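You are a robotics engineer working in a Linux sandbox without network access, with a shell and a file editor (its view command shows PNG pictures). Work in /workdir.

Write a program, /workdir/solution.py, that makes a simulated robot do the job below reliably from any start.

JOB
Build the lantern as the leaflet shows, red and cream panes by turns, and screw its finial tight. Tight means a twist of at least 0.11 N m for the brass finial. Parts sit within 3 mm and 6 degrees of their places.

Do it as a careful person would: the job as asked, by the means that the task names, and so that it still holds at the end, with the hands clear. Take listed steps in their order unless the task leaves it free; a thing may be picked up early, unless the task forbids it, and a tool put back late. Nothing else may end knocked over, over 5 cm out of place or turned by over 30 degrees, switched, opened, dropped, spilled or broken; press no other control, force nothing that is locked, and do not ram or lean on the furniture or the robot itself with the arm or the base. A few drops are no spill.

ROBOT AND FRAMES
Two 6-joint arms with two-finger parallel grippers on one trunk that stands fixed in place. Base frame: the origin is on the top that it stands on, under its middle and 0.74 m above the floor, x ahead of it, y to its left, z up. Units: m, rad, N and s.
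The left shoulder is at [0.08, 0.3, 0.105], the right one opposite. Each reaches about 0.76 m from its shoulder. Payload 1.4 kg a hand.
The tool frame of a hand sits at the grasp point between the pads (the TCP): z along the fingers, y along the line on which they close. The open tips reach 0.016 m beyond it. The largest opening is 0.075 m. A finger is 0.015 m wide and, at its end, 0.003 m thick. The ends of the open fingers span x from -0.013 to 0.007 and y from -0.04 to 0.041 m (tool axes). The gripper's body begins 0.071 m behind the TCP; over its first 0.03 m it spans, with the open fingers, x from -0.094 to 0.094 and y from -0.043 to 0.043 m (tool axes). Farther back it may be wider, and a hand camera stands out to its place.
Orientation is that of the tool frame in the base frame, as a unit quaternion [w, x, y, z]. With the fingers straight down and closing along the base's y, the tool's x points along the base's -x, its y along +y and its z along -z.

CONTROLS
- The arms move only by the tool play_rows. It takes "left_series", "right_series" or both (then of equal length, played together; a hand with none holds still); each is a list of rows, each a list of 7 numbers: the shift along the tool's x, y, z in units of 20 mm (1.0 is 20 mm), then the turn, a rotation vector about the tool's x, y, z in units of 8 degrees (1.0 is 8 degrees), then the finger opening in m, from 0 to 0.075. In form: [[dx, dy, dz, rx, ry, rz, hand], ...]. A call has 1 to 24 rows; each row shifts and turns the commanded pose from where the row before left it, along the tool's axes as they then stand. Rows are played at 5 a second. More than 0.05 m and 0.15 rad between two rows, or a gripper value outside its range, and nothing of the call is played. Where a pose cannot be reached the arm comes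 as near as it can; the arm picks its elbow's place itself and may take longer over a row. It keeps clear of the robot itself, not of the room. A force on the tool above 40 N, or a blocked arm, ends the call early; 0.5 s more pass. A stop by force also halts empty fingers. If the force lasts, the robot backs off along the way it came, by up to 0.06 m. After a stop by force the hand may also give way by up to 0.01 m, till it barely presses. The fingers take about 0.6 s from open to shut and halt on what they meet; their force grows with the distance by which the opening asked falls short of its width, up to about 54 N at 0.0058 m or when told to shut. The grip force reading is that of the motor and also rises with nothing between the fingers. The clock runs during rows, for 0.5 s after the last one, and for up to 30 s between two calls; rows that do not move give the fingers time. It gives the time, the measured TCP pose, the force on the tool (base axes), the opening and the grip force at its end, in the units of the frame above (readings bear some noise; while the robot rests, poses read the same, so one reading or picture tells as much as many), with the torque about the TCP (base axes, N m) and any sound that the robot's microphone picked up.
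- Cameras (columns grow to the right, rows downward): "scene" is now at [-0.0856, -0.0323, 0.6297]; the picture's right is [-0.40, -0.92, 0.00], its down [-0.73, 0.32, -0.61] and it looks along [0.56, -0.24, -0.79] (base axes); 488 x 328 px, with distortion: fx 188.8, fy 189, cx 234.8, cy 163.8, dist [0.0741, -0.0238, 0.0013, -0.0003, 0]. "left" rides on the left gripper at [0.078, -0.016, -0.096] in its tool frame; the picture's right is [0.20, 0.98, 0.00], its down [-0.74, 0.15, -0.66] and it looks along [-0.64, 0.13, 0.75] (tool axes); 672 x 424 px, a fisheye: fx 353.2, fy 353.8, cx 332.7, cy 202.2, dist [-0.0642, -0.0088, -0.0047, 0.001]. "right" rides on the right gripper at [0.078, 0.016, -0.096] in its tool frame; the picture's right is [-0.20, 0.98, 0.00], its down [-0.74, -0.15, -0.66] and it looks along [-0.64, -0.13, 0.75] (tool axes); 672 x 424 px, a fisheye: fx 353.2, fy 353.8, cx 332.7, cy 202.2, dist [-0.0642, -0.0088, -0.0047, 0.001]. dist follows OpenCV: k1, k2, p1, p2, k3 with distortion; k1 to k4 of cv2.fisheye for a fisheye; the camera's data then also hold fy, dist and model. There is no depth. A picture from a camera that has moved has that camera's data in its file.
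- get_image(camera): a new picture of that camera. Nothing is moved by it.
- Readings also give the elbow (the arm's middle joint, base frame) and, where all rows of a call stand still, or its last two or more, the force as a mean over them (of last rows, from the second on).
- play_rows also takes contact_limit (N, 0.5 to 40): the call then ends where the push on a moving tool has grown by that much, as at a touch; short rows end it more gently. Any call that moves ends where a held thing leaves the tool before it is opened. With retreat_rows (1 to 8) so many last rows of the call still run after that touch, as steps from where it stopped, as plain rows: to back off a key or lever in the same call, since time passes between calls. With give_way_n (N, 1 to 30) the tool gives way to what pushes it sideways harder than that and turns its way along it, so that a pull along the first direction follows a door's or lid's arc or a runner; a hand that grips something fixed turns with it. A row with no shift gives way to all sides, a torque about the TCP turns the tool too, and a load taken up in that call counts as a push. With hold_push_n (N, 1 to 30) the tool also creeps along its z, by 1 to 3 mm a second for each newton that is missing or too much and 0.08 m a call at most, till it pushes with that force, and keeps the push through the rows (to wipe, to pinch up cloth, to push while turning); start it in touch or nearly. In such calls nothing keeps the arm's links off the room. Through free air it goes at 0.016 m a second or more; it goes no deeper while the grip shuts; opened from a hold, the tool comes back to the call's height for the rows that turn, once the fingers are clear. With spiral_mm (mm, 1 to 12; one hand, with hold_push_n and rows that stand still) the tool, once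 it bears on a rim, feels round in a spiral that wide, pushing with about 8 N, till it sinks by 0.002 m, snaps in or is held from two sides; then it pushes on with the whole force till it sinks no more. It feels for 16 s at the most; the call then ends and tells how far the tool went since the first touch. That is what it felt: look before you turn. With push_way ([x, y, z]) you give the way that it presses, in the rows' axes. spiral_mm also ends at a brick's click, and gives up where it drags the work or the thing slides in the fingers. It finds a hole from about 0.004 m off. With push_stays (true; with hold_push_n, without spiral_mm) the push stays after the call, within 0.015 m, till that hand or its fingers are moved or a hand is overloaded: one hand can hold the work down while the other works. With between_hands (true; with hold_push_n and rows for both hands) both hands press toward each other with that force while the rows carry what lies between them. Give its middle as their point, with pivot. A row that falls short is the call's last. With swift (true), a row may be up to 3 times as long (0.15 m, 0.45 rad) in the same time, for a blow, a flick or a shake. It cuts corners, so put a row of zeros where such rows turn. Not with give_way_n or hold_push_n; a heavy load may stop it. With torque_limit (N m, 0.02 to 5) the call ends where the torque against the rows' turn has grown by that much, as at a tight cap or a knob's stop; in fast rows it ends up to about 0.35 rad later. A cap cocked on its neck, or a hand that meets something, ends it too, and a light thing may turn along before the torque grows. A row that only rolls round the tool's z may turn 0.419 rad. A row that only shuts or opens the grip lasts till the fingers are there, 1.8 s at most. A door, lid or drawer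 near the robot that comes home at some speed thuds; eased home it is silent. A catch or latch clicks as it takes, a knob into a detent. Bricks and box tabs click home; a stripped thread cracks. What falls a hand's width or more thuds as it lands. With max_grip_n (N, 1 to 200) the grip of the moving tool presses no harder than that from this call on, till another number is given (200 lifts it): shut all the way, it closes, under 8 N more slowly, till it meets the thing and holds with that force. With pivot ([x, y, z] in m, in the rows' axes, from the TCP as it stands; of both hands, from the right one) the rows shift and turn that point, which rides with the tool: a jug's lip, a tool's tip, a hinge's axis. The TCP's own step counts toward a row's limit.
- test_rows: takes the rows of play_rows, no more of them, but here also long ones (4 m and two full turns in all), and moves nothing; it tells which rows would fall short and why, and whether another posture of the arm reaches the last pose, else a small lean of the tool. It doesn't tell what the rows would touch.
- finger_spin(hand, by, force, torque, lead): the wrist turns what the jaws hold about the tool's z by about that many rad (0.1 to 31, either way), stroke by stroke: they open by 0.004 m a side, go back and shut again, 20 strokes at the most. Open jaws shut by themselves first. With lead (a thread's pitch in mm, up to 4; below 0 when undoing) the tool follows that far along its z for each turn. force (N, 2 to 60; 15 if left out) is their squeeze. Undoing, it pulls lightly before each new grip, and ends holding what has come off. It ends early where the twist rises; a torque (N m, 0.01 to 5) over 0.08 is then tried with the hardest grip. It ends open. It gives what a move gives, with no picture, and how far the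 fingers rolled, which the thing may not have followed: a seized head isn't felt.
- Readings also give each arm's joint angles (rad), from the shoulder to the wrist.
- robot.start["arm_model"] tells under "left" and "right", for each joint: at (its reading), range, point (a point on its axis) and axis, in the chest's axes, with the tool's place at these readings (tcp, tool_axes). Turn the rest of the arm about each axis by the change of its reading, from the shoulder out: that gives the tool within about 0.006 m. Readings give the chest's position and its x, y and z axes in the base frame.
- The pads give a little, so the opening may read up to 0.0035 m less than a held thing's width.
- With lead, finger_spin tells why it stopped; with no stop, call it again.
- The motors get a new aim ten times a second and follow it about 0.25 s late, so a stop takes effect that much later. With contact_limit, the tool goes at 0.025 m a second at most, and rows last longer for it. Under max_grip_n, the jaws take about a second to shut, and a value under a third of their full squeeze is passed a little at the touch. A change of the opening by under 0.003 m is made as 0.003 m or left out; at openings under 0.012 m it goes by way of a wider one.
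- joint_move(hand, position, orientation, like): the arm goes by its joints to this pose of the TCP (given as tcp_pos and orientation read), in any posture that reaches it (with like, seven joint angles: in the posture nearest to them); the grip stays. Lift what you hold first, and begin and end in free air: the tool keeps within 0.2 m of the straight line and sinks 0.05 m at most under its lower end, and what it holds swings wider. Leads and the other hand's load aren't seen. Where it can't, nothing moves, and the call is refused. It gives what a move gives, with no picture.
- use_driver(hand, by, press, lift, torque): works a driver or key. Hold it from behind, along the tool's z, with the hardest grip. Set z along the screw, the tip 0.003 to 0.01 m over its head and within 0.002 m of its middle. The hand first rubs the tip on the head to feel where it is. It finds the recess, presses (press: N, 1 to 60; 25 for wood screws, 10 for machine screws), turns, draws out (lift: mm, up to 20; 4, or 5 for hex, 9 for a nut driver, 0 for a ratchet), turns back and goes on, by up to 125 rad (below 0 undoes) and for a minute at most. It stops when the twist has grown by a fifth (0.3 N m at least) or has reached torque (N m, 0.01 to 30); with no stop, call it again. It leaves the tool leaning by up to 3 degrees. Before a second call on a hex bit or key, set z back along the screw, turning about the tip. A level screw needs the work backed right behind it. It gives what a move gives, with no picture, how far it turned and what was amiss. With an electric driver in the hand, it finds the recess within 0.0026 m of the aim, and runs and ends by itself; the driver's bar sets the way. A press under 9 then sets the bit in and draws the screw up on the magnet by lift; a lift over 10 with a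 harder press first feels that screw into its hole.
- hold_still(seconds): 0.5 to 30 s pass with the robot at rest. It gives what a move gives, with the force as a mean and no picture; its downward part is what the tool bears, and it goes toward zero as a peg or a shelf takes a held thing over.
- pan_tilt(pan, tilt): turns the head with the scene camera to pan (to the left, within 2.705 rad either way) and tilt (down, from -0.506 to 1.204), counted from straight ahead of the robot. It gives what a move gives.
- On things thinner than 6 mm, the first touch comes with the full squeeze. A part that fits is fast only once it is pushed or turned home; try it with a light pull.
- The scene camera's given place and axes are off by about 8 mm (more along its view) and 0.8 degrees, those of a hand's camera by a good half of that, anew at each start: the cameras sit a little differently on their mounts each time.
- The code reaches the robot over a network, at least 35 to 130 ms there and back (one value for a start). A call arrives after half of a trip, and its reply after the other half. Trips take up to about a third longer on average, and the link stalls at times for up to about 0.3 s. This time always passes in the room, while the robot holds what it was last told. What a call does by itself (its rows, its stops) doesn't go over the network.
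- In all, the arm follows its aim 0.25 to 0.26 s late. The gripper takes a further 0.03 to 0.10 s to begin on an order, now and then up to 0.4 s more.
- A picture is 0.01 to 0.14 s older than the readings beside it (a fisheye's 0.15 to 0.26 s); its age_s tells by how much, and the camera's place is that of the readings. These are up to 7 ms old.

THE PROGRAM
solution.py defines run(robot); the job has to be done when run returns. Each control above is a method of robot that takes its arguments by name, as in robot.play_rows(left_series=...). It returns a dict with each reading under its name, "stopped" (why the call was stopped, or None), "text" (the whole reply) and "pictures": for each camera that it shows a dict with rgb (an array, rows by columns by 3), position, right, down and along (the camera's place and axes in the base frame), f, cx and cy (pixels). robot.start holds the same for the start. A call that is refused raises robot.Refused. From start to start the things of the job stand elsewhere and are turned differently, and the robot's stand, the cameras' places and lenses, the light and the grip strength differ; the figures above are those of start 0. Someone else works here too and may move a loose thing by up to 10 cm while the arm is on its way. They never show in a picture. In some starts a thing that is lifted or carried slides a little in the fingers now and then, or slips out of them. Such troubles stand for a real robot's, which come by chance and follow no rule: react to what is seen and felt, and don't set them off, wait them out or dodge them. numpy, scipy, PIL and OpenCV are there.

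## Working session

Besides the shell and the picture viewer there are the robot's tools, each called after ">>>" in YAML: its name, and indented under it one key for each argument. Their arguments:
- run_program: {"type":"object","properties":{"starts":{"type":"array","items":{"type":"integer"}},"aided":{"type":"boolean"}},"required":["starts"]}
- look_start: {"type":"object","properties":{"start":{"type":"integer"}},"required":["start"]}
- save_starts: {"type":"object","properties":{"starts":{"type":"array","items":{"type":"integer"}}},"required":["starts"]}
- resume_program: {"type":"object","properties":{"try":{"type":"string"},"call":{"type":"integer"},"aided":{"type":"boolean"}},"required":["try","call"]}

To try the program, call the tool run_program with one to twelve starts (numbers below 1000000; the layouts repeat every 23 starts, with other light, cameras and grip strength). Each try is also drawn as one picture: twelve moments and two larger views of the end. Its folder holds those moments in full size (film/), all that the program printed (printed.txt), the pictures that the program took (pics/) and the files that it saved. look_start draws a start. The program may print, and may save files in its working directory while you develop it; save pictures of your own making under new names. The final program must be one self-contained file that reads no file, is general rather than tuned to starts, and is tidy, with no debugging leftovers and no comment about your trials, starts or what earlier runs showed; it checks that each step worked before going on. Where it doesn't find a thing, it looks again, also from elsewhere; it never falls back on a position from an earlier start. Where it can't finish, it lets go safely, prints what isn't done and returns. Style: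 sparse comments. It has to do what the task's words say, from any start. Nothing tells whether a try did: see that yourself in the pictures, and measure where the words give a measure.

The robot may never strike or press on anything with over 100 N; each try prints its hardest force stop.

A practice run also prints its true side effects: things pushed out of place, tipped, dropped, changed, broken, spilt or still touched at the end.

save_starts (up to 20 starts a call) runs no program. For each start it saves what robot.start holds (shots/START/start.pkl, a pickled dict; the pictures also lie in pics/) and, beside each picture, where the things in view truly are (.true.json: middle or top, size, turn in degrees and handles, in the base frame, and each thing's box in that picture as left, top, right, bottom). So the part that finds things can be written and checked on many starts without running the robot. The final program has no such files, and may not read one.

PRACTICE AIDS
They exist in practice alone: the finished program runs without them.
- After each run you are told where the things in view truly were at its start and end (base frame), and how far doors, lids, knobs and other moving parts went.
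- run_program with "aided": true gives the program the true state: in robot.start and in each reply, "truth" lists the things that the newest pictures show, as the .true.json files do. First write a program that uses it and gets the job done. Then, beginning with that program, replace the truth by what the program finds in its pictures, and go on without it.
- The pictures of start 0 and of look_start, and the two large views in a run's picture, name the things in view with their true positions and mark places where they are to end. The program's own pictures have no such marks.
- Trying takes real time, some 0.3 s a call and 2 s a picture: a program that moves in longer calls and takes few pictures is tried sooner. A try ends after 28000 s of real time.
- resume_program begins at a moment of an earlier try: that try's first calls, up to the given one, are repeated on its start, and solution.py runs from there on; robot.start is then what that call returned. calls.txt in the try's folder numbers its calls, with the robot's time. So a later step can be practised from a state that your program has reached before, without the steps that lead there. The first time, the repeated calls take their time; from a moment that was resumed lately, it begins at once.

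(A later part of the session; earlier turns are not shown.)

```bash
cd /workdir; cat src/e_find.py src/f_plan.py
```

```text
# ---------------------------------------------------------------- finding the parts

def spot_base(pic):
    """Finds the base by the wood inside its ring, in a picture whose pose may be degrees off."""
    eye, best = pic.pose[:3, 3], None
    _, _, stats, centres = cv2.connectedComponentsWithStats(
        ((pic.tint("wood") > 0.9) & (pic.blind == 0)).astype(np.uint8), connectivity=4)
    for centre, (_, _, w, h, area) in zip(centres[1:], stats[1:]):
        p = pic.on_level(centre, RING_TOP)
        size = max(w, h) / pic.f[0] * length(p - eye)
        if not 0.027 < size < 0.052 or area < 0.65 * w * h or min(w, h) < 12:
            continue
        poses = [flat(0, 0, yaw) @ pose(-Z * RING_TOP) for yaw in np.arange(0, 60, 3) * DEG]
        poses = [shifted(t, eye + (p - eye) * k) for k in np.arange(0.85, 1.16, 0.025) for t in poses]
        scores = np.concatenate([sweep(pic, BASE, poses[k::20], 3.0) for k in range(20)])
        k = int(scores.argmax())
        guess = poses[k % 13 * 20 + k // 13]
        f = fit(pic, BASE, guess, [0.012] * 3 + [0.06] * 3, (8, 6, 5, 4, 3, 3, 2, 2, 1.5))
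        if f.seen > 150 and f.match > 0.6 and (best is None or f.match > best.match):
            best = f
    return best


def same_turn(t, like, period=60 * DEG):
    """The pose of a symmetric part, numbered the way that is nearest to another."""
    d = heading((inv(like) @ t)[:3, 0])
    return t @ flat(0, 0, wrap(d, period) - d)


def camera_on_hand(pics):
    """The camera's pose in the tool's axes, as the fingers in pictures of the open hand show it."""
    views = []
    for pic in pics:
        view = copy.copy(pic)
        view.pose, view.blind = inv(pic.tool) @ pic.pose, np.zeros_like(pic.blind)
        views.append(view)
    model = make_fingers(pics[0].width)
    steps = np.arange(-15, 15.1, 1.5) * MM
    poses = [pose(views[0].pose[:3, :3] @ (a, b, c)) for a in steps for b in steps for c in (-0.01, 0, 0.01)]
    start = poses[int(sum(sweep(v, model, poses, 3.0, around=np.eye(4)) for v in views).argmax())]
    f = fit(views, model, np.eye(4), [0.006] * 3 + [0.012] * 3, (8, 6, 5, 4, 3, 2, 2), start=start)
    return [inv(f.pose) @ views[0].pose] if f.match > 0.4 else []


class TableMap:
    """What pictures say about the materials at each place over the table."""
    STEP, LOW, SIZE = 0.003, np.array([-0.08, -0.8]), (260, 370)

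    def __init__(self, pics):
        self.pics, self.levels = pics, {}
        self.grid = np.stack(np.meshgrid(*map(np.arange, self.SIZE), indexing="ij"), -1) * self.STEP + self.LOW

    def level(self, tint, z):
        if (tint, z) not in self.levels:
            points = np.dstack([self.grid, np.full(self.SIZE, z)]).astype(np.float32)
            total, weight = np.zeros(self.SIZE), np.full(self.SIZE, 0.5)
            for pic in self.pics:
                uv = pic.project(points)
                w = pic.usable(uv) / (((points - pic.pose[:3, 3]) ** 2).sum(-1) + 0.02)
                total += w * pic.sample(uv, pic.tint(tint))
                weight += w
            self.levels[tint, z] = (total / weight).astype(np.float32)
        return self.levels[tint, z]

    def mean(self, image, offsets):
        """At each place, the image's mean over points that lie so far from it."""
        cells = np.rint(np.asarray(offsets)[:, :2] / self.STEP).astype(int)
        reach = np.abs(cells).max()
        kernel = np.zeros((2 * reach + 1,) * 2, np.float32)
        np.add.at(kernel, tuple((cells + reach).T), 1 / len(cells))
        return cv2.filter2D(image, -1, kernel, borderType=cv2.BORDER_CONSTANT)

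    def spot(self, tint, z, inner, outer):
        image = self.level(tint, z)
        return self.mean(image, hoops(0, inner)) - self.mean(image, hoops(outer, outer + 0.012))

    def peaks(self, score, count, spacing, taken=(), least=0.1):
        score = np.where(np.linalg.norm(self.grid - shoulder("right")[:2], axis=-1) < 0.55, score, -1)
        for place, radius in taken:
            score[np.linalg.norm(self.grid - place[:2], axis=-1) < radius] = -1
        for _ in range(count):
            cell = np.unravel_index(score.argmax(), score.shape)
            if score[cell] < least:
                return
            yield self.grid[cell], cell
            score[np.linalg.norm(self.grid - self.grid[cell], axis=-1) < spacing] = -1

    def pattern(self, layers, count):
        """The best flat poses for (image, points, weight) layers that are the same after a half turn."""
        yaws = np.arange(-90, 90, 3) * DEG
        scores = np.array([sum(w * self.mean(image, points @ rot(Z * yaw)[:2, :2].T) for image, points, w in layers)
                           for yaw in yaws])
        return [flat(*p, yaws[scores[(slice(None),) + cell].argmax()])
                for p, cell in self.peaks(scores.max(0), count, 0.02)]


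def hoops(inner, outer):
    return np.array([r * bearing(a)[:2] for r in np.linspace(inner, outer, 5)
                     for a in np.linspace(0, 2 * np.pi, 1 + int(r / 0.0006), endpoint=False)])


def clearest(pics, model, t, others, count):
    merit = [len(outline(p, model, t, others)) / (0.15 + length(p.pose[:3, 3] - t[:3, 3])) for p in pics]
    return [pics[k] for k in np.argsort(merit)[::-1][:count] if merit[k] > 0]


def confirm(pics, model, guesses, spread, others=(), least=40, views=3, reach=2):
    """Fits a model in the clearest pictures, each from the best of some guesses; the best fit comes first."""
    found, steps = [], np.arange(-reach, reach + 1) * 0.0027
    shifts = np.array([pose((x, y, 0)) for x in steps for y in steps])
    for pic in clearest(pics, model, guesses[0], others, views):
        scores = [sweep(pic, model, shifts @ t, 2.5, others) for t in guesses]
        k, n = np.unravel_index(np.argmax(scores), np.shape(scores))
        f = fit(pic, model, shifts[n] @ guesses[k], spread, (5, 4, 3, 3, 2, 2, 1.5), others)
        if f.seen >= least:
            found.append((pic, f))
    return sorted(found, key=lambda s: -s[1].match * min(1.0, s[1].seen / (2.0 * least)))


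def best_of(candidates, enough, least, views=2):
    """The first candidate that surely fits, or else the one that fits best."""
    best, most = None, least
    for found in candidates:
        merit = np.mean([f.match for _, f in found[:views]] + [least] * (len(found) < views))
        if found and merit > most:
            best, most = found[0][1].pose, merit
        if most > enough:
            break
    return best


ON_TABLE = np.r_[8 * MM, 8 * MM, 2 * MM, 0.5 * DEG, 0.5 * DEG, 5 * DEG]
ON_ITS_SIDE = np.r_[2 * MM, 8 * MM, 8 * MM, 12 * DEG, 1.5 * DEG, 1 * DEG]


def find_hexagon(table, model, others, taken):
    score = table.spot("wood", 0.02, 0.072, 0.105)
    return best_of((confirm(table.pics, model, [flat(*p, yaw * DEG) for yaw in range(0, 60, 4)], ON_TABLE, others, 100)
                    for p, _ in table.peaks(score, 6, 0.015, taken, 0.3)), 0.72, 0.55)


def find_candle(table, others, taken):
    score = table.spot("white", CANDLE_TOP, 0.017, 0.026) + table.spot("brass", 0.054, 0.004, 0.01)
    return best_of((confirm(table.pics, CANDLE, [flat(*p)], ON_TABLE, others, 35, reach=3)
                    for p, _ in table.peaks(score, 8, 0.02, taken)), 0.75, 0.55)


def lying(place, yaw, radius, middle):
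    """The pose of a round part on its side; its x points down."""
    return flat(*place[:2], yaw, radius) @ pose(r=rot(Y * 90 * DEG)) @ pose(-Z * middle)


def find_finial(table, others, taken):
    def poses(p):
        yield [lying(p, yaw * DEG, FINIAL_R, 0.014) for yaw in range(0, 360, 15)], ON_ITS_SIDE
        yield [flat(*p)], ON_TABLE

    score = table.spot("brass", 0.013, 0.009, 0.027)
    return best_of((confirm(table.pics, FINIAL, guesses, spread, others, 22, reach=5)
                    for p, _ in table.peaks(score, 10, 0.025, taken) for guesses, spread in poses(p)), 0.8, 0.62)


def find_post_rack(table):
    wood = sum(table.level("wood", z) for z in (0.06, 0.09, 0.12)) / 3
    layers = [(wood, np.vstack([t[:2, 3] + hoops(inner, outer) for t in POST_PLACES]), weight)
              for inner, outer, weight in ((0, 0.004, 1), (0.014, 0.022, -1))]
    return best_of((confirm(table.pics, POST_RACK, [t], ON_TABLE, (), 100) for t in table.pattern(layers, 4)), 0.6, 0.4)


def find_pane_rack(table):
    def bars(dx, ys):
        return np.array([t[:2, 3] + (x, y) for t in PANE_PLACES for x in dx for y in ys])

    across = np.linspace(-0.024, 0.024, 17)
    wood, top = sum(table.level("wood", z) for z in (0.06, 0.09, 0.12)) / 3, table.level("wood", 0.132)
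    layers = [(wood, bars([0], [-0.024, 0.024]), 1), (top, bars([0], across), 1),
              (top, bars([-0.02, 0.02], across), -1), (wood, bars([0], [-0.038, 0.038]), -1)]
    guesses = [t @ pose(X * dx) for t in table.pattern(layers, 1) for dx in (0, -0.045, 0.045)]
    return best_of((confirm(table.pics, PANE_RACK, [t], ON_TABLE, (), 100, 5) for t in guesses), 1.0, 0.3, 5)


def redness(pics, t, others):
    """How much of a pane's silk looks red."""
    shares = []
    for pic in pics:
        eye = apply(inv(t), pic.pose[:3, 3])
        points = apply(t, [[np.sign(eye[0]) * PANE[0] / 2, y, z] for y in (-0.012, 0, 0.012)
                           for z in np.linspace(0.03, 0.12, 10)])
        uv = pic.project(points)
        ok = pic.usable(uv) & ~hidden(points, pic.pose[:3, 3], others, 0.004)
        if abs(eye[0]) > 0.2 * length(eye - 0.1 * Z):
            shares += list(pic.sample(uv, pic.tint("red"))[ok])
    return float(np.mean(shares)) if len(shares) > 5 else np.nan


# ---------------------------------------------------------------- keeping clear

@functools.lru_cache(64)
def hand_balls(opening):
    """Balls (x, y, z, radius) that outline the hand, in the tool's axes."""
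    rows = []
    for s in (-1, 1):
        c = finger_corners(opening, s)
        for i in range(len(c)):
            count = 2 + int((FINGER_BACK - FINGER[i, 1]) / 0.014)
            rows += [strung(c[i, 0], c[i, 2], count), strung(c[i, 1], c[i, 3], count)]
            if i:
                rows += [strung(c[i - 1, k], c[i, k], 3)[1:2] for k in range(4)]
    rows += [strung((-0.084, y, -0.074), (0.002, y, -0.074), 5, 0.012) for y in np.linspace(-0.04, 0.04, 5)]
    rows += [strung((-0.01, 0, -0.1), (0.07, 0.016, -0.1), 5, 0.007), [[0.083, 0.016, -0.1, 0.019]],
             strung((-0.044, 0, -0.11), (-0.044, 0, -0.17), 3, 0.038)]
    return np.vstack(rows)


def beside(balls, a, b):
    """The least distance of balls from a line between two points."""
    t = np.clip((balls[:, :3] - a) @ (b - a) / length(b - a) ** 2, 0, 1)
    return float((np.linalg.norm(balls[:, :3] - a - np.outer(t, b - a), axis=1) - balls[:, 3]).min())


class Room:
    """Convex solids on the table, and what the hand carries."""

    def __init__(self, arm, solids, load=None, opening=None):
        solids = [np.array([[0, 0, 1.0, 0]])] + list(solids)
        self.arm, self.stand, self.planes = arm, stand_of(arm.errors), np.vstack(solids).astype(np.float32)
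        self.firsts = np.cumsum([0] + [len(s) for s in solids[:-1]])
        self.balls = hand_balls(round(arm.opening if opening is None else opening, 3))
        if load is not None:
            self.balls = np.vstack([self.balls, load])

    def gaps(self, balls):
        d = self.planes[:, :3] @ balls[:, :3].T.astype(np.float32) - self.planes[:, 3:]
        return np.maximum.reduceat(d, self.firsts).min(0) - balls[:, 3]

    def clearance(self, q):
        t, p, _ = chain(self.arm.side, self.arm.links(q))
        hand = moved_balls(self.balls, self.stand @ t)
        p = apply(self.stand, p)
        limbs = [strung(p[1], p[2], 8, 0.034)[2:], strung(p[2], p[3], 8, 0.036), strung(p[3], p[4], 3, 0.04)]
        own = min(beside(hand, p[1], p[2]), beside(hand, p[0] * [1, 1, 0], p[0] + 0.02 * Z)) - 0.046
        return min(float(self.gaps(np.vstack([hand] + limbs)).min()), own)

    def route(self, start, goal, margin=0.018):
        """Motor angles that lead from start to goal, or None."""
        ends = [(q, min(self.clearance(q), margin) - 0.002) for q in (start, goal)]

        def free(a, b):
            t, span = 0.0, apart(a, b)
            while t < 1:
                q = a + (b - a) * t
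                spare = self.clearance(q) - min([margin] + [c + 0.12 * apart(q, e) for e, c in ends])
                if spare < 0:
                    return False
                t += max(spare, 0.008) / (span + 1e-9)
            return True

        if free(start, goal):
            return [goal]
        rng = np.random.default_rng(0)
        trees = [[(start, None)], [(goal, None)]]
        for n in range(1200):
            q = self.sample(rng, start, goal, n)
            if q is None:
                continue
            joined = []
            for tree in trees:
                near = sorted(tree, key=lambda node: apart(node[0], q))[:3]
                parent = next((node for node in near if free(node[0], q)), None)
                if parent is not None:
                    tree.append((q, parent))
                    joined.append(tree[-1])
            if len(joined) == 2:
                return shortened(lineage(joined[0])[::-1] + lineage(joined[1])[1:], free)[1:]
        return None

    def sample(self, rng, start, goal, n):
        t = self.arm.tool_at(start + (goal - start) * np.clip(rng.uniform(-0.4, 1.4), 0, 1))
        wide = min(1.0, 0.3 + n / 100)
        p = t[:3, 3] + wide * np.r_[rng.normal(0, 0.07, 2), rng.uniform(-0.02, 0.2)]
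        t = pose(p, rot(bearing(bearing_from(self.arm.side, p) - 90 * DEG) * rng.uniform(-5, 45) * DEG * wide)
                 @ rot(Z * rng.normal(0, 0.6 * wide)) @ t[:3, :3])
        q, room = self.arm.motors(t)
        return q if room > 0.02 and self.clearance(q) > 0.004 else None


def apart(a, b):
    """At most how far any point of the hand moves between two sets of motor angles."""
    return length((a - b) * [0.5, 0.5, 0.5, 0.4, 0.35, 0.15])


def lineage(node):
    return [node[0]] + (lineage(node[1]) if node[1] is not None else [])


def shortened(path, free):
    for _ in range(2):
        path = [q for a, b in zip(path, path[1:]) for q in (a, (a + b) / 2)] + path[-1:]
        out, i = [path[0]], 0
        while i < len(path) - 1:
            i = next((k for k in range(len(path) - 1, i + 1, -1) if free(path[i], path[k])), i + 1)
            out.append(path[i])
        path = out
    return path


def views_of(arm, point, distances):
    """Tool poses from which the camera sees a point in the open part of its picture."""
    around = bearing_from(arm.side, point)
    ray = arm.mount()[:3, :3] @ unit([0, -0.22, 1])
    for yaw, tilt, out, distance in itertools.product(range(-100, 101, 20), (-20, -5, 10, 25), (0, 10, 20), distances):
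        r = rot(bearing(around - 90 * DEG) * out * DEG) @ hand_axes(around + yaw * DEG, tilt * DEG)
        yield pose(point - r @ (arm.mount()[:3, 3] + ray * distance), r)
```

```bash
cd /workdir; cat src/g_work.py src/h_hand.py dev/hooks.py dev/p1.py tools/build.sh
```

```text
# ---------------------------------------------------------------- the workplace

class Part:
    def __init__(self, name, model, t):
        self.name, self.model, self.pose = name, model, t
        self.seat = None

    def solids(self):
        return [moved_solid(s, self.pose) for s in self.model.solids]


def level(t):
    return flat(t[0, 3], t[1, 3], heading(t[:3, 0]))


def reaching(side, radius, around, z, yaw=0, tilt=0, out=0):
    """A tool pose by its radius and bearing from the shoulder; angles in degrees."""
    p = shoulder(side) * [1, 1, 0] + bearing(around * DEG) * radius + z * Z
    return pose(p, rot(bearing((around - 90) * DEG) * out * DEG) @ hand_axes((around + yaw) * DEG, tilt * DEG))


SURVEY = ([(0.15, a, 0.195, 0, 14) for a in (-50, -15, 20, 55)]
          + [(0.25, a, 0.205, -80, 0, 15) for a in (55, 20, -15)] + [(0.25, a, 0.205, 80, 0, 15) for a in (-15, -50, -85)]
          + [(0.36, a, 0.205, 80, 0, 20) for a in (-50, -20, 15)])
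ROUGH = np.r_[[6 * MM] * 3, [1.2 * DEG] * 3]
WIDE = (8, 6, 5, 4, 3, 2, 2, 1.5)


class Workplace:
    """Knows where everything is, and moves the right hand among it."""

    def __init__(self, robot):
        self.robot, self.arm = robot, Arm(robot, "right")
        self.parts, self.fixed = [], []
        self.base = self.held = self.in_hand = None

    def solids(self, *without):
        return self.fixed + [s for p in self.parts if p not in without and p is not self.held for s in p.solids()]

    def covers(self, pic, *without):
        """The solids that may hide something in a picture."""
        carried = self.held is not None and self.held not in without
        return self.solids(*without) + ([moved_solid(s, pic.tool @ self.in_hand) for s in self.held.model.solids]
                                        if carried else [])

    def room(self, *without, opening=None):
        load = None if self.held is None else moved_balls(self.held.model.balls, self.in_hand)
        return Room(self.arm, self.solids(*without), load, opening)

    def travel(self, tool):
        goal, spare = self.arm.motors(tool)
        room = self.room()
        path = spare > -0.005 and (room.route(self.arm.q, goal) or room.route(self.arm.q, goal, 0.009))
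        if not path:
            raise Trouble("no free way for the hand")
        if not self.arm.follow([q for q in path for _ in range(2)][:-1]):
            raise Trouble("the hand was stopped on its way")

    def viewpoints(self, point, count, distances=(0.16, 0.2), without=()):
        """Free tool poses that show a point from different sides."""
        room, others, options, chosen = self.room(), self.solids(*without), [], []
        for t in views_of(self.arm, point, distances):
            q, spare = self.arm.motors(t)
            eye = (t @ self.arm.mount())[:3, 3]
            if spare > 0.03 and room.clearance(q) > 0.02 and not hidden(point[None], eye, others, 0.004)[0]:
                options.append((t, q, unit(eye - point)))
        while options and len(chosen) < count:
            best = max(options, key=lambda o: min([length(o[2] - c[2]) for c in chosen] + [9])
                       - 0.1 * apart(o[1], self.arm.q))
            chosen.append(best)
            options = [o for o in options if length(o[2] - best[2]) > 0.15]
        return [t for t, _, _ in sorted(chosen, key=lambda c: c[1][5])]

    def pictures_of(self, point, count, distances=(0.16, 0.2), without=()):
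        pics = []
        for t in self.viewpoints(point, count, distances, without):
            self.travel(t)
            pics.append(self.arm.picture())
        return pics

    def rise(self):
        """Takes both hands up from where they start, and the left one aside."""
        for arm in (Arm(self.robot, "left"), self.arm):
            p = arm.tool[:3, 3]
            around = bearing_from(arm.side, p) / DEG
            arm.slide(reaching(arm.side, radius_from(arm.side, p) - 0.02, around, 0.165, 0, 8), rest=0)
            aside = 40 if arm.side == "left" else around
            arm.follow([arm.motors(reaching(arm.side, 0.24, aside, 0.225, 0, 19))[0]], rest=0)

    def sightings(self, pics, part, others=()):
        fits = [(p, fit(p, part.model, part.pose, ROUGH, WIDE, others)) for p in pics]
        return [(p, f) for p, f in fits if f.seen > 120 and f.match > 0.6]

    def survey(self):
        arm, pics = self.arm, []
        for view in SURVEY:
            arm.follow([arm.motors(reaching("right", *view))[0]])
            pics.append(arm.picture(18))
        fingers = camera_on_hand(pics[:6])
        if fingers:
            arm.errors[MOUNT] = gap(CAMERA["right"], fingers[0])

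        def adjust(parts, sightings):
            for part, t in zip(parts, calibrate(arm, sightings, fingers)):
                part.pose = t
            for p in pics:
                arm.place(p)

        for pic in pics:
            arm.place(pic, 8)
        seen = [(p, f) for p in pics for f in [spot_base(p)] if f]
        self.base = Part("base", BASE, None)
        adjust([self.base], [seen])
        adjust([self.base], [self.sightings(pics, self.base)])
        self.parts = [self.base]
        table = TableMap(pics)
        self.list_racks(table)
        self.roof = Part("roof", ROOF, find_hexagon(table, ROOF, self.solids(), [(self.base.pose[:3, 3], 0.14)]))
        self.candle = Part("candle", CANDLE, find_candle(table, self.solids(), []))
        self.finial = Part("finial", FINIAL, find_finial(table, self.solids(), [(self.base.pose[:3, 3], 0.09)]))
        self.parts += [self.roof, self.candle, self.finial]
        pics += self.pictures_of(apply(self.base.pose, 0.025 * Z), 5, (0.19,), [self.base])
        for _ in range(2):
            adjust([self.base, self.roof], [self.sightings(pics, p, self.solids(p)) for p in (self.base, self.roof)])
        self.fixed, self.parts = [], [self.base, self.roof, self.candle, self.finial]
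        self.list_racks(TableMap(pics))
        self.pics = pics

    def list_racks(self, table):
        posts, panes = level(find_post_rack(table)), level(find_pane_rack(table))
        self.posts = [Part("post", POST, posts @ t) for t in POST_PLACES]
        self.panes = [Part("pane", RED, panes @ t) for t in PANE_PLACES]
        self.parts += self.posts + self.panes
        reds = [redness(table.pics, p.pose, self.solids(p)) for p in self.panes]
        for k in np.argsort(reds)[:3]:
            self.panes[k].model = CREAM
        far = max(p.pose[0, 3] for p in self.panes)
        self.fixed = [moved_solid(POST_RACK.solids[-1], posts), moved_solid(PANE_RACK.solids[-1], panes),
                      box_solid((0, -1, -0.1), (0.3, 1, 0.5), pose((far + 0.062, 0, 0), rot(Y * 15 * DEG))),
                      box_solid((0.12, posts[1, 3] + 0.1, 0), (1, 1, 0.07)),
                      box_solid((-0.075, -0.045, 0), (0.015, 0.045, 0.7)), box_solid((0, 0.21, 0), (0.4, 1, 0.6))]


# ---------------------------------------------------------------- picking and placing

def spin(a):
    return flat(0, 0, a * DEG)


def hold(height, tilt, back=0.0, yaw=0.0):
    """A tool pose in a part's axes; angles in degrees."""
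    return spin(yaw) @ pose((-back, 0, height), hand_axes(0, tilt * DEG))


class Grasp:
    """How a sort of part is gripped and seated.

    holds are (cost, tool pose) choices, spins the turns that leave the part the same, depth how far it
    goes into its seat, and play how far off it may land there, across the fingers and along them.
    """

    def __init__(self, holds, spins, width, opening, force, depth, play, spread):
        self.holds, self.spins = holds, [spin(a) for a in spins]
        self.width, self.opening, self.force = width, opening, force
        self.depth, self.play, self.spread = depth, np.array(play), spread


ROUND = range(0, 360, 15)
GRASPS = {
    "candle": Grasp([(abs(t - 8) / 20, hold(0.04, t)) for t in (-8, 0, 8, 16, 24)], ROUND,
                    0.038, 0.06, 20, 0.009, (1.2 * MM, 1.2 * MM), ON_TABLE),
    "post": Grasp([(abs(t - 10) / 20, hold(0.133, t)) for t in (2, 6, 10, 14, 18, 22, 26)], ROUND,
                  0.0126, 0.032, 45, 0.012, (1.6 * MM, 1.6 * MM), np.r_[3 * MM, 3 * MM, MM, DEG, DEG, DEG]),
    "pane": Grasp([(abs(t - 10) / 20 + 30 * (0.122 - h), hold(h, t, 0.004, 90))
                   for t in (0, 5, 10, 15, 20, 25) for h in (0.122, 0.116)], (0, 180),
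                  0.005, 0.026, 50, 0.012, (0.6 * MM, 1.1 * MM), np.r_[3 * MM, 3 * MM, MM, 0.3 * DEG, 2 * DEG, 1.5 * DEG]),
    "roof": Grasp([(abs(t - 20) / 20, hold(0.056, t, 0, yaw)) for t in (14, 20, 26, 32) for yaw in (0, 15, 30, 45)],
                  range(0, 360, 60), 0.0296, 0.05, 50, 0.012, (1.5 * MM, 1.5 * MM), ON_TABLE),
}


class Search:
    """Where a seat may lie from where it was seen, given the taps that missed it."""
    STEP = 0.2 * MM

    def __init__(self, play):
        steps = np.arange(-30, 31) * self.STEP
        self.grid, self.play = np.stack(np.meshgrid(steps, steps, indexing="ij"), -1), play
        far = ((self.grid / [0.7 * MM, 1.2 * MM]) ** 2).sum(-1)
        self.odds = np.exp(-far / 2) + 0.05 * np.exp(-far / 12)

    def hits(self, at):
        return 0.85 * np.exp(-0.7 * (((self.grid - at) / self.play) ** 2).sum(-1) ** 2)

    def missed(self, at):
        self.odds *= 1 - self.hits(at)

    def best(self):
        merit = cv2.filter2D(self.odds, -1, self.hits(0.0), borderType=cv2.BORDER_CONSTANT)
        return self.grid[np.unravel_index(merit.argmax(), merit.shape)]


def eased(arm, tool):
    """The tool pose, leaned as little as the joints need to get there."""
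    axis = bearing(bearing_from(arm.side, tool[:3, 3]) - 90 * DEG)
    leaned = [turned(tool, axis * a * DEG, tool[:3, 3]) for a in (0, 2, -2, 4, -4, 6, -6, 8, 10, 12, 14, 16)]
    return next((t for t in leaned if arm.motors(t)[1] > 0.025), tool)


def way_out(arm, tool):
    return [eased(arm, shifted(tool, Z * h)) for h in (0.012, 0.024, 0.036)]


def strain(room, tools):
    """How near tool poses come to the arm's limits and to other things; infinite where they fail."""
    solved = [room.arm.motors(t) for t in tools]
    spare = min(s for _, s in solved)
    if spare < 0.012:
        return np.inf
    clear = min(room.clearance(q) for q, _ in solved)
    if clear < 0.0015:
        return np.inf
    return max(0.0, 0.05 / spare - 0.5) + max(0.0, 0.008 / clear - 0.7) + 0.1 * abs(solved[0][0][5])


def easiest(options, strain_of):
    """Of (cost, option) pairs, the least sum of cost and strain, and its option."""
    best = (np.inf, None)
    for cost, option in sorted(options, key=lambda o: o[0]):
        if cost >= best[0]:
            break
        best = min(best, (cost + strain_of(option), option), key=lambda b: b[0])
    return best


def effort(room, tool, depth):
    """The strain of coming to a part with open fingers, and of lifting it out of its fit."""
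    near = strain(room, [tool, shifted(tool, Z * (depth + 0.005))])
    return near if np.isinf(near) else near + 0.5 * strain(room, way_out(room.arm, tool))


# ================================================================ development only
import pickle, time
np.set_printoptions(precision=4, suppress=True, linewidth=190)
LOG = []
REC = []
NAME = ['']
VERB = [True]
def tr(items, name): return [t for t in items if name in t['name']]
def dump():
    pickle.dump(LOG, open('log.pkl', 'wb')); pickle.dump(REC, open('rec.pkl', 'wb'))
def _picture(self, margin=4):
    r = self.robot.get_image(camera=self.side); d = dict(r['pictures'][self.side])
    d.update(name=NAME[0], cam=self.side, truth=r.get('truth'), q=self.q, slack=self.slack, g=self.width, errors=self.errors.copy(), time=self.reply['time_s'], rec=len(REC), fits=[])
    LOG.append(d); self.truth = r.get('truth')
    pic = Picture(d); pic.q, pic.slack, pic.width = self.q, self.slack, self.width; pic.index = len(LOG) - 1
    self.place(pic, margin); return pic
Arm.picture = _picture
def scene(robot):
    r = robot.get_image(camera='scene'); d = dict(r['pictures']['scene']); d.update(name=NAME[0], cam='scene', truth=r.get('truth'), fits=[]); LOG.append(d); return r.get('truth')
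_fit = fit
def fit(pics, model, guess, spread, *a, **k):
    f = _fit(pics, model, guess, spread, *a, **k)
    if NAME[0] != 'survey' and hasattr(pics, 'index') and not isinstance(pics, (list, tuple)):
        name = next((n for n, v in globals().items() if v is model), '?')
        LOG[pics.index]['fits'].append(dict(model=name, guess=guess, spread=spread, pose=f.pose, match=f.match, seen=f.seen, marks=f.marks[:, :3].astype(np.float32), hits=f.hits))
    return f
_read = Arm.read
def _logread(self, reply):
    _read(self, reply)
    extra = [l for l in reply['text'].split('\n') if l and not l.startswith(('time_s', 'left_', 'right_', 'chest', 'head pan', 'right joints allow', 'left joints allow'))]
    REC.append(dict(name=NAME[0], side=self.side, t=reply['time_s'], q=self.q, aim=getattr(self, 'aim', None), f=self.force, T=self.torque, g=self.width, gf=reply[self.side + '_grip_force'], tool=self.tool, extra=extra))
    if VERB[0] and len(REC) > 2 and (extra or reply.get('stopped')): print('   [%s %.1f]' % (NAME[0], reply['time_s']), reply.get('stopped'), *extra)
Arm.read = _logread
def mm(v): return np.round(np.asarray(v) / MM, 1)
def six(d): return np.round(np.asarray(d) / np.r_[[MM] * 3, [DEG] * 3], 1)
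def show(a, tag=''):
    t = a.tool
    print(tag, 't', a.reply['time_s'], 'p', mm(t[:3, 3]), 'aim-q', None if a.aim is None else np.round((a.aim - a.q) / DEG, 1), 'F', a.force, 'T', a.torque, 'g', a.width, a.reply[a.side + '_grip_force'])
def run(robot):
    try: probe(robot)
    finally: dump()
def truth_of(a,name,near):
    c=[t for t in (a.truth or []) if t['name'].endswith(name) and length(np.array(t['centre'])-near)<.06]
    return min(c,key=lambda t:length(np.array(t['centre'])-near)) if c else None
MID={'base':.0155,'candle':.033,'post':.073,'pane':.066,'roof':.034,'finial':.0205}
def tcheck(w,part,t):
    p=apply(t,Z*MID[part.name]); b=truth_of(w.arm,'lantern base',w.base.pose[:3,3]); u=truth_of(w.arm,part.name,p)
    if not u: return 'no truth'
    off=np.array(b['centre'])-apply(w.base.pose,Z*.0155) if b else 0
    return 'true-est %s tilt %s/%.1f'%(mm(np.array(u['centre'])-off-p),u['tilt'],lean(t)/DEG)
class B(Workplace):
    def effort_at(self,part,t,g,spins):
        gr=GRASPS[part.name]; room=Room(self.arm,self.solids(part)+[moved_solid(s,t) for s in part.model.solids],None,gr.opening)
        room2=Room(self.arm,self.solids(part),None,gr.opening)
        return easiest([(0,s) for s in spins],lambda s:effort(room2,t@s@g,gr.depth))
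    def take(self,part,target):
        a=self.arm; gr=GRASPS[part.name]; NAME[0]='take '+part.name
        def both(g):
            c,s=self.effort_at(part,target,g,gr.spins)
            return c if np.isinf(c) else c+self.effort_at(part,part.pose,g,gr.spins)[0]
        c,g=easiest(gr.holds,both)
        if g is None: raise Trouble('no hold for '+part.name)
        g=self.effort_at(part,part.pose,g,gr.spins)[1]@g
        print('TAKE',part.name,'cost %.2f tilt %d h %.3f'%(c,round(np.arccos(-g[2,2])/DEG),g[2,3]),'t',a.reply['time_s'])
        a.opening=gr.opening
        self.travel(way_out(a,part.pose@g)[2])
        def look():
            pic=a.picture(); f=fit(pic,part.model,part.pose,gr.spread,WIDE,self.covers(pic,part)); d=gap(part.pose,f.pose); part.pose=f.pose
            print('  look',pic.index,six(d),round(f.match,2),f.seen,tcheck(self,part,part.pose))
            if f.match<.4: raise Trouble('lost '+part.name)
        look()
        a.follow([a.motors(t)[0] for t in way_out(a,part.pose@g)[1::-1]+[shifted(part.pose@g,Z*.001)]],pace=.25,rest=0)
        a.steer(np.zeros(3),(part.pose@g)[:3,3],[1*MM,1.2*MM,1.5*MM]); a.play([],rest=2)
        look()
        at=gap(part.pose@g,a.tool)
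        a.grip(0,max_grip_n=gr.force,rest=6)
        self.held,self.in_hand=part,inv(a.tool)@part.pose
        ok=a.slide(shifted(part.pose@inv(self.in_hand),Z*(gr.depth+.006)),step=.004,pace=.15)
        print('  at',six(at),'width',a.width,a.reply['right_grip_force'],ok)
        if abs(a.width-gr.width)>.003: raise Trouble('not held')
        pic=a.picture(); self.in_hand=self.inhand(pic)
    def inhand(self,pic):
        part=self.held; t=pic.tool@self.in_hand
        c=inv(self.in_hand)[:3,3]; J=np.eye(6); J[:3,3:]=skew(c)
        cov=J@np.diag(np.r_[[1.5*MM]*3,[1*DEG]*3]**2)@J.T
        f=fit(pic,part.model,t,cov,WIDE,self.solids()); new=inv(pic.tool)@f.pose
        print('  in hand',pic.index,six(gap(self.in_hand,new)),round(f.match,2),f.seen,tcheck(self,part,t)); return new
    def seebase(self,pic):
        f=fit(pic,BASE,level(self.base.pose),np.r_[3*MM,3*MM,1.5*MM,.4*DEG,.4*DEG,1*DEG],WIDE,self.covers(pic,self.base))
        print('  base',pic.index,six(gap(self.base.pose,f.pose)),round(f.match,2),f.seen)
        if f.seen>40 and f.match>.6: self.base.pose=f.pose
        elif f.seen>40: raise Trouble('base moved')
    def put(self,seat):
        a=self.arm; part=self.held; gr=GRASPS[part.name]; NAME[0]='put '+part.name
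        c,s=self.effort_at(part,self.base.pose@seat,inv(self.in_hand),gr.spins); seat=seat@s
        goal=lambda h:shifted(self.base.pose@seat@inv(self.in_hand),Z*h)
        rel=lambda:gap(self.base.pose@seat,a.tool@self.in_hand)
        out=unit(self.base.pose[:3,:3]@seat[:3,3]*[1,1,0])*.02 if part.name=='pane' else Z*.005
        self.travel(eased(a,shifted(goal(gr.depth+.005),out)))
        if part.name!='roof':
            pic=a.picture(); self.seebase(pic); self.inhand(pic)
        search=Search(gr.play); rim=gr.depth
        across=unit(goal(0)[:3,1]*[1,1,0]); axes=np.array([across,np.cross(Z,across)])
        for tap in range(25):
            tip=self.in_hand[:3,3]; off=search.best(); t0=a.reply['time_s']
            def aim():
                p=(self.base.pose@seat)[:3,3]+Z*rim+off@axes
                return a.steer(tip,p+a.arc(p)*.0035,np.r_[gr.play*.5,1.6*MM])
            a.slide(shifted(goal(rim+.004),off@axes),pace=.15,rest=0); ok=aim()
            if tap==0 and part.name!='roof':
                a.play([],rest=2); pic=a.picture(); self.seebase(pic); self.inhand(pic); ok=aim()
            origin=(self.base.pose@seat)[:3,3]; p=apply(a.tool,tip); land=axes@(p+a.arc(p)*(origin[2]+rim-p[2])-origin)
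            sunk=a.lower(tip,origin[2]+.45*gr.depth)
            print('  tap',tap,mm(off),ok,'land',mm(land),'sunk',sunk,'at',mm(axes@(apply(a.tool,tip)-origin)),six(rel())[2:],a.force[2],round(a.reply['time_s']-t0))
            if sunk: break
            search.missed(land)
        else: raise Trouble('not seated')
        here=apply(a.tool,tip)-origin
        a.slide(shifted(goal(-.0015),here*[1,1,0]),step=.002,pace=.08); print('  down',mm(axes@(apply(a.tool,tip)-origin)),six(rel())[2:],a.force)
        a.grip(gr.opening-.004,rest=5); part.pose=self.base.pose@seat; part.seat=seat; self.held=None
        a.follow([a.motors(t)[0] for t in way_out(a,a.tool)],pace=.3); pic=a.picture(); self.seebase(pic); part.pose=self.base.pose@seat
        f=fit(pic,part.model,part.pose,gr.spread,WIDE,self.covers(pic,part))
        print('  DONE',pic.index,six(gap(part.pose,f.pose)),round(f.match,2),f.seen,tcheck(self,part,part.pose))
    def move(self,part,seat):
        self.take(part,self.base.pose@seat); self.put(seat)
def probe(robot):
    w=B(robot); a=w.arm; NAME[0]='survey'; w.rise(); w.survey()
    pickle.dump(dict(errors=a.errors,parts=[(p.name,p.pose,p.model is RED) for p in w.parts],fixed=w.fixed),open('state.pkl','wb'))
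    print('base radius',radius_from('right',w.base.pose[:3,3]))
    try:
        w.move(w.candle,pose(Z*FLOOR))
        far=lambda f:sorted(range(6),key=lambda k:-radius_from('right',(w.base.pose@f(k))[:3,3]))
        for k,p in zip(far(socket_place),sorted(w.posts,key=lambda p:p.pose[1,3]+.3*p.pose[0,3])): w.move(p,socket_place(k))
        order=far(slot_place)
        for model,par in ((RED,0),(CREAM,1)):
            for k,p in zip([k for k in order if (k-order[0])%2==par],[p for p in w.panes if p.model is model]): w.move(p,slot_place(k))
        NAME[0]='before roof'; w.travel(eased(a,pose(w.base.pose[:3,3]+Z*.226,hand_axes(bearing_from('right',w.base.pose[:3,3]),20*DEG)))); pic=a.picture(); w.seebase(pic)
        w.move(w.roof,pose(Z*.153))
    except Trouble as e:
        print('TROUBLE',e); scene(robot); a.picture()
#!/bin/bash
cd /workdir
if [ -z "$1" ]; then cat src/[a-z]_*.py > solution.py; else cat src/[a-y]_*.py dev/hooks.py "${@/#/dev/}" > solution.py; fi
python3 -m py_compile solution.py
```

```bash
cd /workdir; cat dev/e8.py dev/lib1.py tools/core.py tools/fits.py tools/rec.py tools/off.py; ls runs; ls runs/018*
```

```text
def ftruth(a):
    a.picture(); return [(t['name'][-6:],t['centre'],t['yaw'],t.get('tilt')) for t in a.truth if t['name'] in('brass finial','lantern roof')]
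def probe(robot):
    w=Workplace(robot); a=w.arm; NAME[0]='survey'; w.rise(); w.survey()
    fin=w.finial; roof=w.roof; seat=pose(Z*.058)
    take(w,fin,[(0,hold(.016,60,.006))],[0],.045,ON_ITS_SIDE,roof.pose@seat,range(0,360,15),20,lift=.04)
    NAME[0]='onto'
    def seeroof(pic):
        f=fit(pic,ROOF,level(roof.pose),np.r_[3*MM,3*MM,1.5*MM,.4*DEG,.4*DEG,1*DEG],WIDE,w.covers(pic,roof)); print('roof',pic.index,six(gap(roof.pose,f.pose)),round(f.match,2),f.seen); roof.pose=f.pose
    s=spin((bearing_from('right',roof.pose[:3,3])-heading(roof.pose[:3,0]))/DEG-30)
    goal=lambda h:shifted(roof.pose@seat@s@inv(w.in_hand),Z*h)
    def rel(tag): print(tag,six(gap(roof.pose@seat@s,a.tool@w.in_hand)),'F',a.force,'T',a.torque,a.width)
    w.travel(goal(.03))
    for h in (.016,.013,.012):
        pic=a.picture(); inhand(w,pic); seeroof(pic); rel('hover'); a.slide(goal(h),pace=.2)
    rel('hover'); a.picture()
    way=(a.tool[:3,:3].T@-Z).tolist()
    a.play([],rest=10,hold_push_n=5,spiral_mm=3,push_way=way); a.aim=None
    rel('pushed'); pic=a.picture(); inhand(w,pic); seeroof(pic); rel('seen'); print(ftruth(a))
    a.grip(.045,rest=5); print('open',ftruth(a)); fin.pose=a.tool@w.in_hand; w.held=None
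    a.slide(shifted(a.tool,Z*.04)); print(ftruth(a))
    NAME[0]='spin'
    c=roof.pose[:3,3]; az=bearing_from('right',c)
    w.travel(pose(c+Z*.115,hand_axes(az,0))); pic=a.picture(); seeroof(pic); c=roof.pose[:3,3]
    a.slide(pose([c[0],c[1],fin.pose[2,3]+.018],hand_axes(az,0)),pace=.2); show(a)
    for k in range(9):
        a.read(robot.finger_spin(hand='right',by=3.0,force=8,lead=1.0,torque=.07)); show(a,'spin'); print(ftruth(a))
        if 'twist' in a.reply['text'] and k>2: break
def take(w,part,holds,spins,opening,spread,target,tspins,force,above=0.016,lift=0.025):
    a=w.arm; NAME[0]='take '+part.name
    def plan():
        room=w.room(opening=opening); room2=w.room(part,opening=opening)
        def way(t): return [shifted(t,Z*0.036-0*t[:3,2]),shifted(t,Z*.018),t]
        def st(o):
            g,s=o; t=part.pose@spin(s)@g
            return strain(room2,way(t))
        def pl(g): return min(strain(room2,[shifted(target@spin(s)@g,Z*above),target@spin(s)@g]) for s in tspins)
        opts=[(c+pl(g),g) for c,g in holds]
        c,(g,s)=easiest([(c,(g,s)) for c,g in opts for s in spins],st)
        print('plan',round(c,2),'tilt',round(np.arccos(-g[2,2])/DEG),'spin',s); return spin(s)@g
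    g=plan(); a.opening=opening
    w.travel(shifted(part.pose@g,Z*.036))
    for k in range(2):
        pic=a.picture(); f=fit(pic,part.model,part.pose,spread,WIDE,w.covers(pic,part)); print('look',pic.index,six(gap(part.pose,f.pose)),round(f.match,2),f.seen); part.pose=f.pose
        if k==0: a.slide(shifted(part.pose@g,Z*.022))
    a.slide(part.pose@g,step=.004,pace=.2); print('at',six(gap(a.tool,part.pose@g))); show(a)
    a.grip(0,max_grip_n=force,rest=6); show(a,'shut')
    w.held,w.in_hand=part,inv(a.tool)@part.pose
    a.slide(shifted(a.tool,Z*lift),step=.004,pace=.15); show(a,'lifted')
    inhand(w)
def inhand(w,pic=None):
    pic=pic or w.arm.picture(); part=w.held; t=pic.tool@w.in_hand
    c=inv(w.in_hand)[:3,3]; J=np.eye(6); J[:3,3:]=skew(c)
    cov=J@np.diag(np.r_[[2*MM]*3,[2*DEG]*3]**2)@J.T
    f=fit(pic,part.model,t,cov,WIDE,w.solids()); new=inv(pic.tool)@f.pose
    print('in hand',pic.index,six(gap(w.in_hand,new)),round(f.match,2),f.seen,'sd',six(np.sqrt(np.diag(np.linalg.inv(f.info+np.linalg.inv(cov)))))); w.in_hand=new
def seebase(w,pic):
    f=fit(pic,BASE,level(w.base.pose),np.r_[3*MM,3*MM,1.5*MM,.4*DEG,.4*DEG,1*DEG],WIDE,w.covers(pic,w.base)); print('base',pic.index,six(gap(w.base.pose,f.pose)),round(f.match,2),f.seen); w.base.pose=f.pose
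def rel(w,seat,tag):
    d=gap(w.base.pose@seat,w.arm.tool@w.in_hand); print(tag,six(d),'F',w.arm.force,'T',w.arm.torque,w.arm.width); return d
import sys,glob,pickle
sys.path.insert(0,'/workdir/tools')
for _f in sorted(glob.glob('/workdir/src/[a-y]_*.py')): exec(compile(open(_f).read(),_f,'exec'))
from logm import load,bright,rundir
from mont import mont
np.set_printoptions(precision=4,suppress=True,linewidth=190)
def draw(pic,items,scale=2,crop=True,text='',pad=12):
    im=cv2.resize(bright(pic.rgb[...,::-1]),None,fx=scale,fy=scale,interpolation=cv2.INTER_CUBIC); allu=[]
    cs,_=cv2.findContours(cv2.resize(pic.blind,None,fx=scale,fy=scale,interpolation=cv2.INTER_NEAREST),cv2.RETR_LIST,cv2.CHAIN_APPROX_NONE); cv2.drawContours(im,cs,-1,(255,100,0),1)
    for it in items:
        if isinstance(it,Fit): u=pic.project(apply(it.pose,it.marks[:,:3])); h=it.hits
        else:
            mk=outline(pic,it[0],it[1]); u=pic.project(apply(it[1],mk[:,:3])); h=np.full(len(u),2)
        allu.append(u)
        for q,k in zip(u,h):
            x,y=np.rint((q+0.5)*scale-0.5).astype(int); cv2.circle(im,(int(x),int(y)),1 if scale>1.5 else 0,[(255,0,255),(0,255,0),(255,255,0)][int(k)],-1)
    if crop and len(allu) and len(np.vstack(allu)):
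        u=np.vstack(allu); a=np.maximum((u.min(0)-pad)*scale,0).astype(int); b=((u.max(0)+pad)*scale).astype(int); im=im[a[1]:b[1],a[0]:b[0]]
    im=np.ascontiguousarray(im[::-1,::-1] if pic.fisheye else im)
    cv2.putText(im,text,(3,12),0,0.42,(0,255,255),1); return im
def tr(d,name): return [t for t in d['truth'] if t['name']==name]
class _R: pass
def offline_arm(side='right'):
    r=_R(); r.start={side+'_joint angles':[0,.4,0,1.3,1.3,1.5,0],side+'_contact_force':[0]*3,side+'_torque':[0]*3,side+'_gripper_width':.075}
    return Arm(r,side)
def picof(a,d,margin=5,own=False):
    if own: a.errors=d['errors']
    pic=Picture(d); pic.q,pic.slack,pic.width=d['q'],d.get('slack',0),d['g']; pic.d=d; a.place(pic,margin); return pic
import sys; sys.path.insert(0,'/workdir/tools')
from core import *
# fits.py run out cols scale idx[:x0,y0,x1,y1]...   draws logged fits
L=load(sys.argv[1]); a=offline_arm(); ims=[]; sc=float(sys.argv[4])
for arg in sys.argv[5:]:
    i,*b=arg.split(':'); d=L[int(i)]
    if d['cam']=='scene': im=cv2.resize(bright(d['rgb'][...,::-1]),None,fx=sc,fy=sc,interpolation=cv2.INTER_CUBIC)
    else:
        p=picof(a,d,4,own=True); fs=[]; last={}
        for f in d.get('fits',[]): last[(f['model'],)+tuple((f['guess'][:2,3]/.02).round())]=f
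        for f in last.values(): fs.append(Fit(f['pose'],0,0,f['match'],f['seen'],f['marks'].astype(float),f['hits']))
        im=draw(p,fs,sc,False)
    if b: x0,y0,x1,y1=(int(int(v)*sc) for v in b[0].split(',')); im=np.ascontiguousarray(im[y0:y1,x0:x1])
    cv2.putText(im,f"{i} {d['name']} "+' '.join('%s %.2f/%d'%(f['model'],f['match'],f['seen']) for f in d.get('fits',[])[-2:]),(3,13),0,.45,(0,255,255),1); ims.append(im)
mont(ims,sys.argv[2],int(sys.argv[3]),1)
from core import *
R=[r for r in pickle.load(open(rundir(sys.argv[1])+'/rec.pkl','rb')) if r['side']=='right' and float(sys.argv[2])<=r['t']<=float(sys.argv[3])]
f=lambda v,n=2:' '.join('%6.*f'%(n,x) for x in v)
for r in R: print('%6.1f'%r['t'],r['name'][:9],'q',f(r['q']/DEG,1),'| lag',f((r['aim']-r['q'])/DEG) if r['aim'] is not None else None,'| p',f(r['tool'][:3,3]*1e3,1),'F',f(r['f'],0).replace('    ',' '),r['g'],*[e[:150] for e in r['extra']])
from core import *
import os
def surveyed(run):
    fn='/workdir/view/sv_%s.pkl'%run
    L=[d for d in load(run) if d['name']=='survey' and d['cam']=='right'][:14 if run.startswith('10') else 12 if run=='11' else 13]; a=offline_arm()
    if int(run.split('.')[0])<12:
        for d in L: d['slack']=np.sign(d.get('slack',np.zeros(6)))
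    if os.path.exists(fn):
        a.errors,B,PR,QR=pickle.load(open(fn,'rb')); P=[picof(a,d) for d in L]
    else:
        P=[picof(a,d,18) for d in L]
        fing=camera_on_hand(P[:6]); a.errors[MOUNT]=gap(CAMERA['right'],fing[0])
        for p in P: a.place(p,8)
        B,=calibrate(a,[[(p,f) for p in P for f in [spot_base(p)] if f]],fing)
        for p in P: a.place(p)
        B,=calibrate(a,[[(p,f) for p in P for f in [fit(p,BASE,B,ROUGH,WIDE)] if f.seen>120 and f.match>.6]],fing)
        for p in P: a.place(p)
        tm=TableMap(P); PR=find_post_rack(tm); QR=find_pane_rack(tm); pickle.dump((a.errors,B,PR,QR),open(fn,'wb'))
    oth=[moved_solid(s,T) for m,T in ((POST_RACK,PR),(PANE_RACK,QR),(BASE,B)) if T is not None for s in m.solids]
    items={}
    for d in L:
        for t in d['truth'] or []: items[(t['name'],round(t['centre'][0]/.02),round(t['centre'][1]/.02))]=t
    def true(*n): return np.mean([t['centre'] for t in items.values() if t['name'] in n],0)
    off=(B[:3,3]-true('lantern base'))*[1,1,0]
    return a,P,B,oth,lambda *n:true(*n)+off
004_start0
005_start0
006_start0
006_start3
007_start0
008_start0
009_start0
010_start0
010_start11
010_start15
010_start16
010_start17
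010_start2
011_start16
012_start0
013_start16
014_start16
015_start0
016_start0
017_start0
018_start0
calls.txt
film
film.png
log.pkl
pics
printed.txt
rec.pkl
solution.py
state.pkl
```

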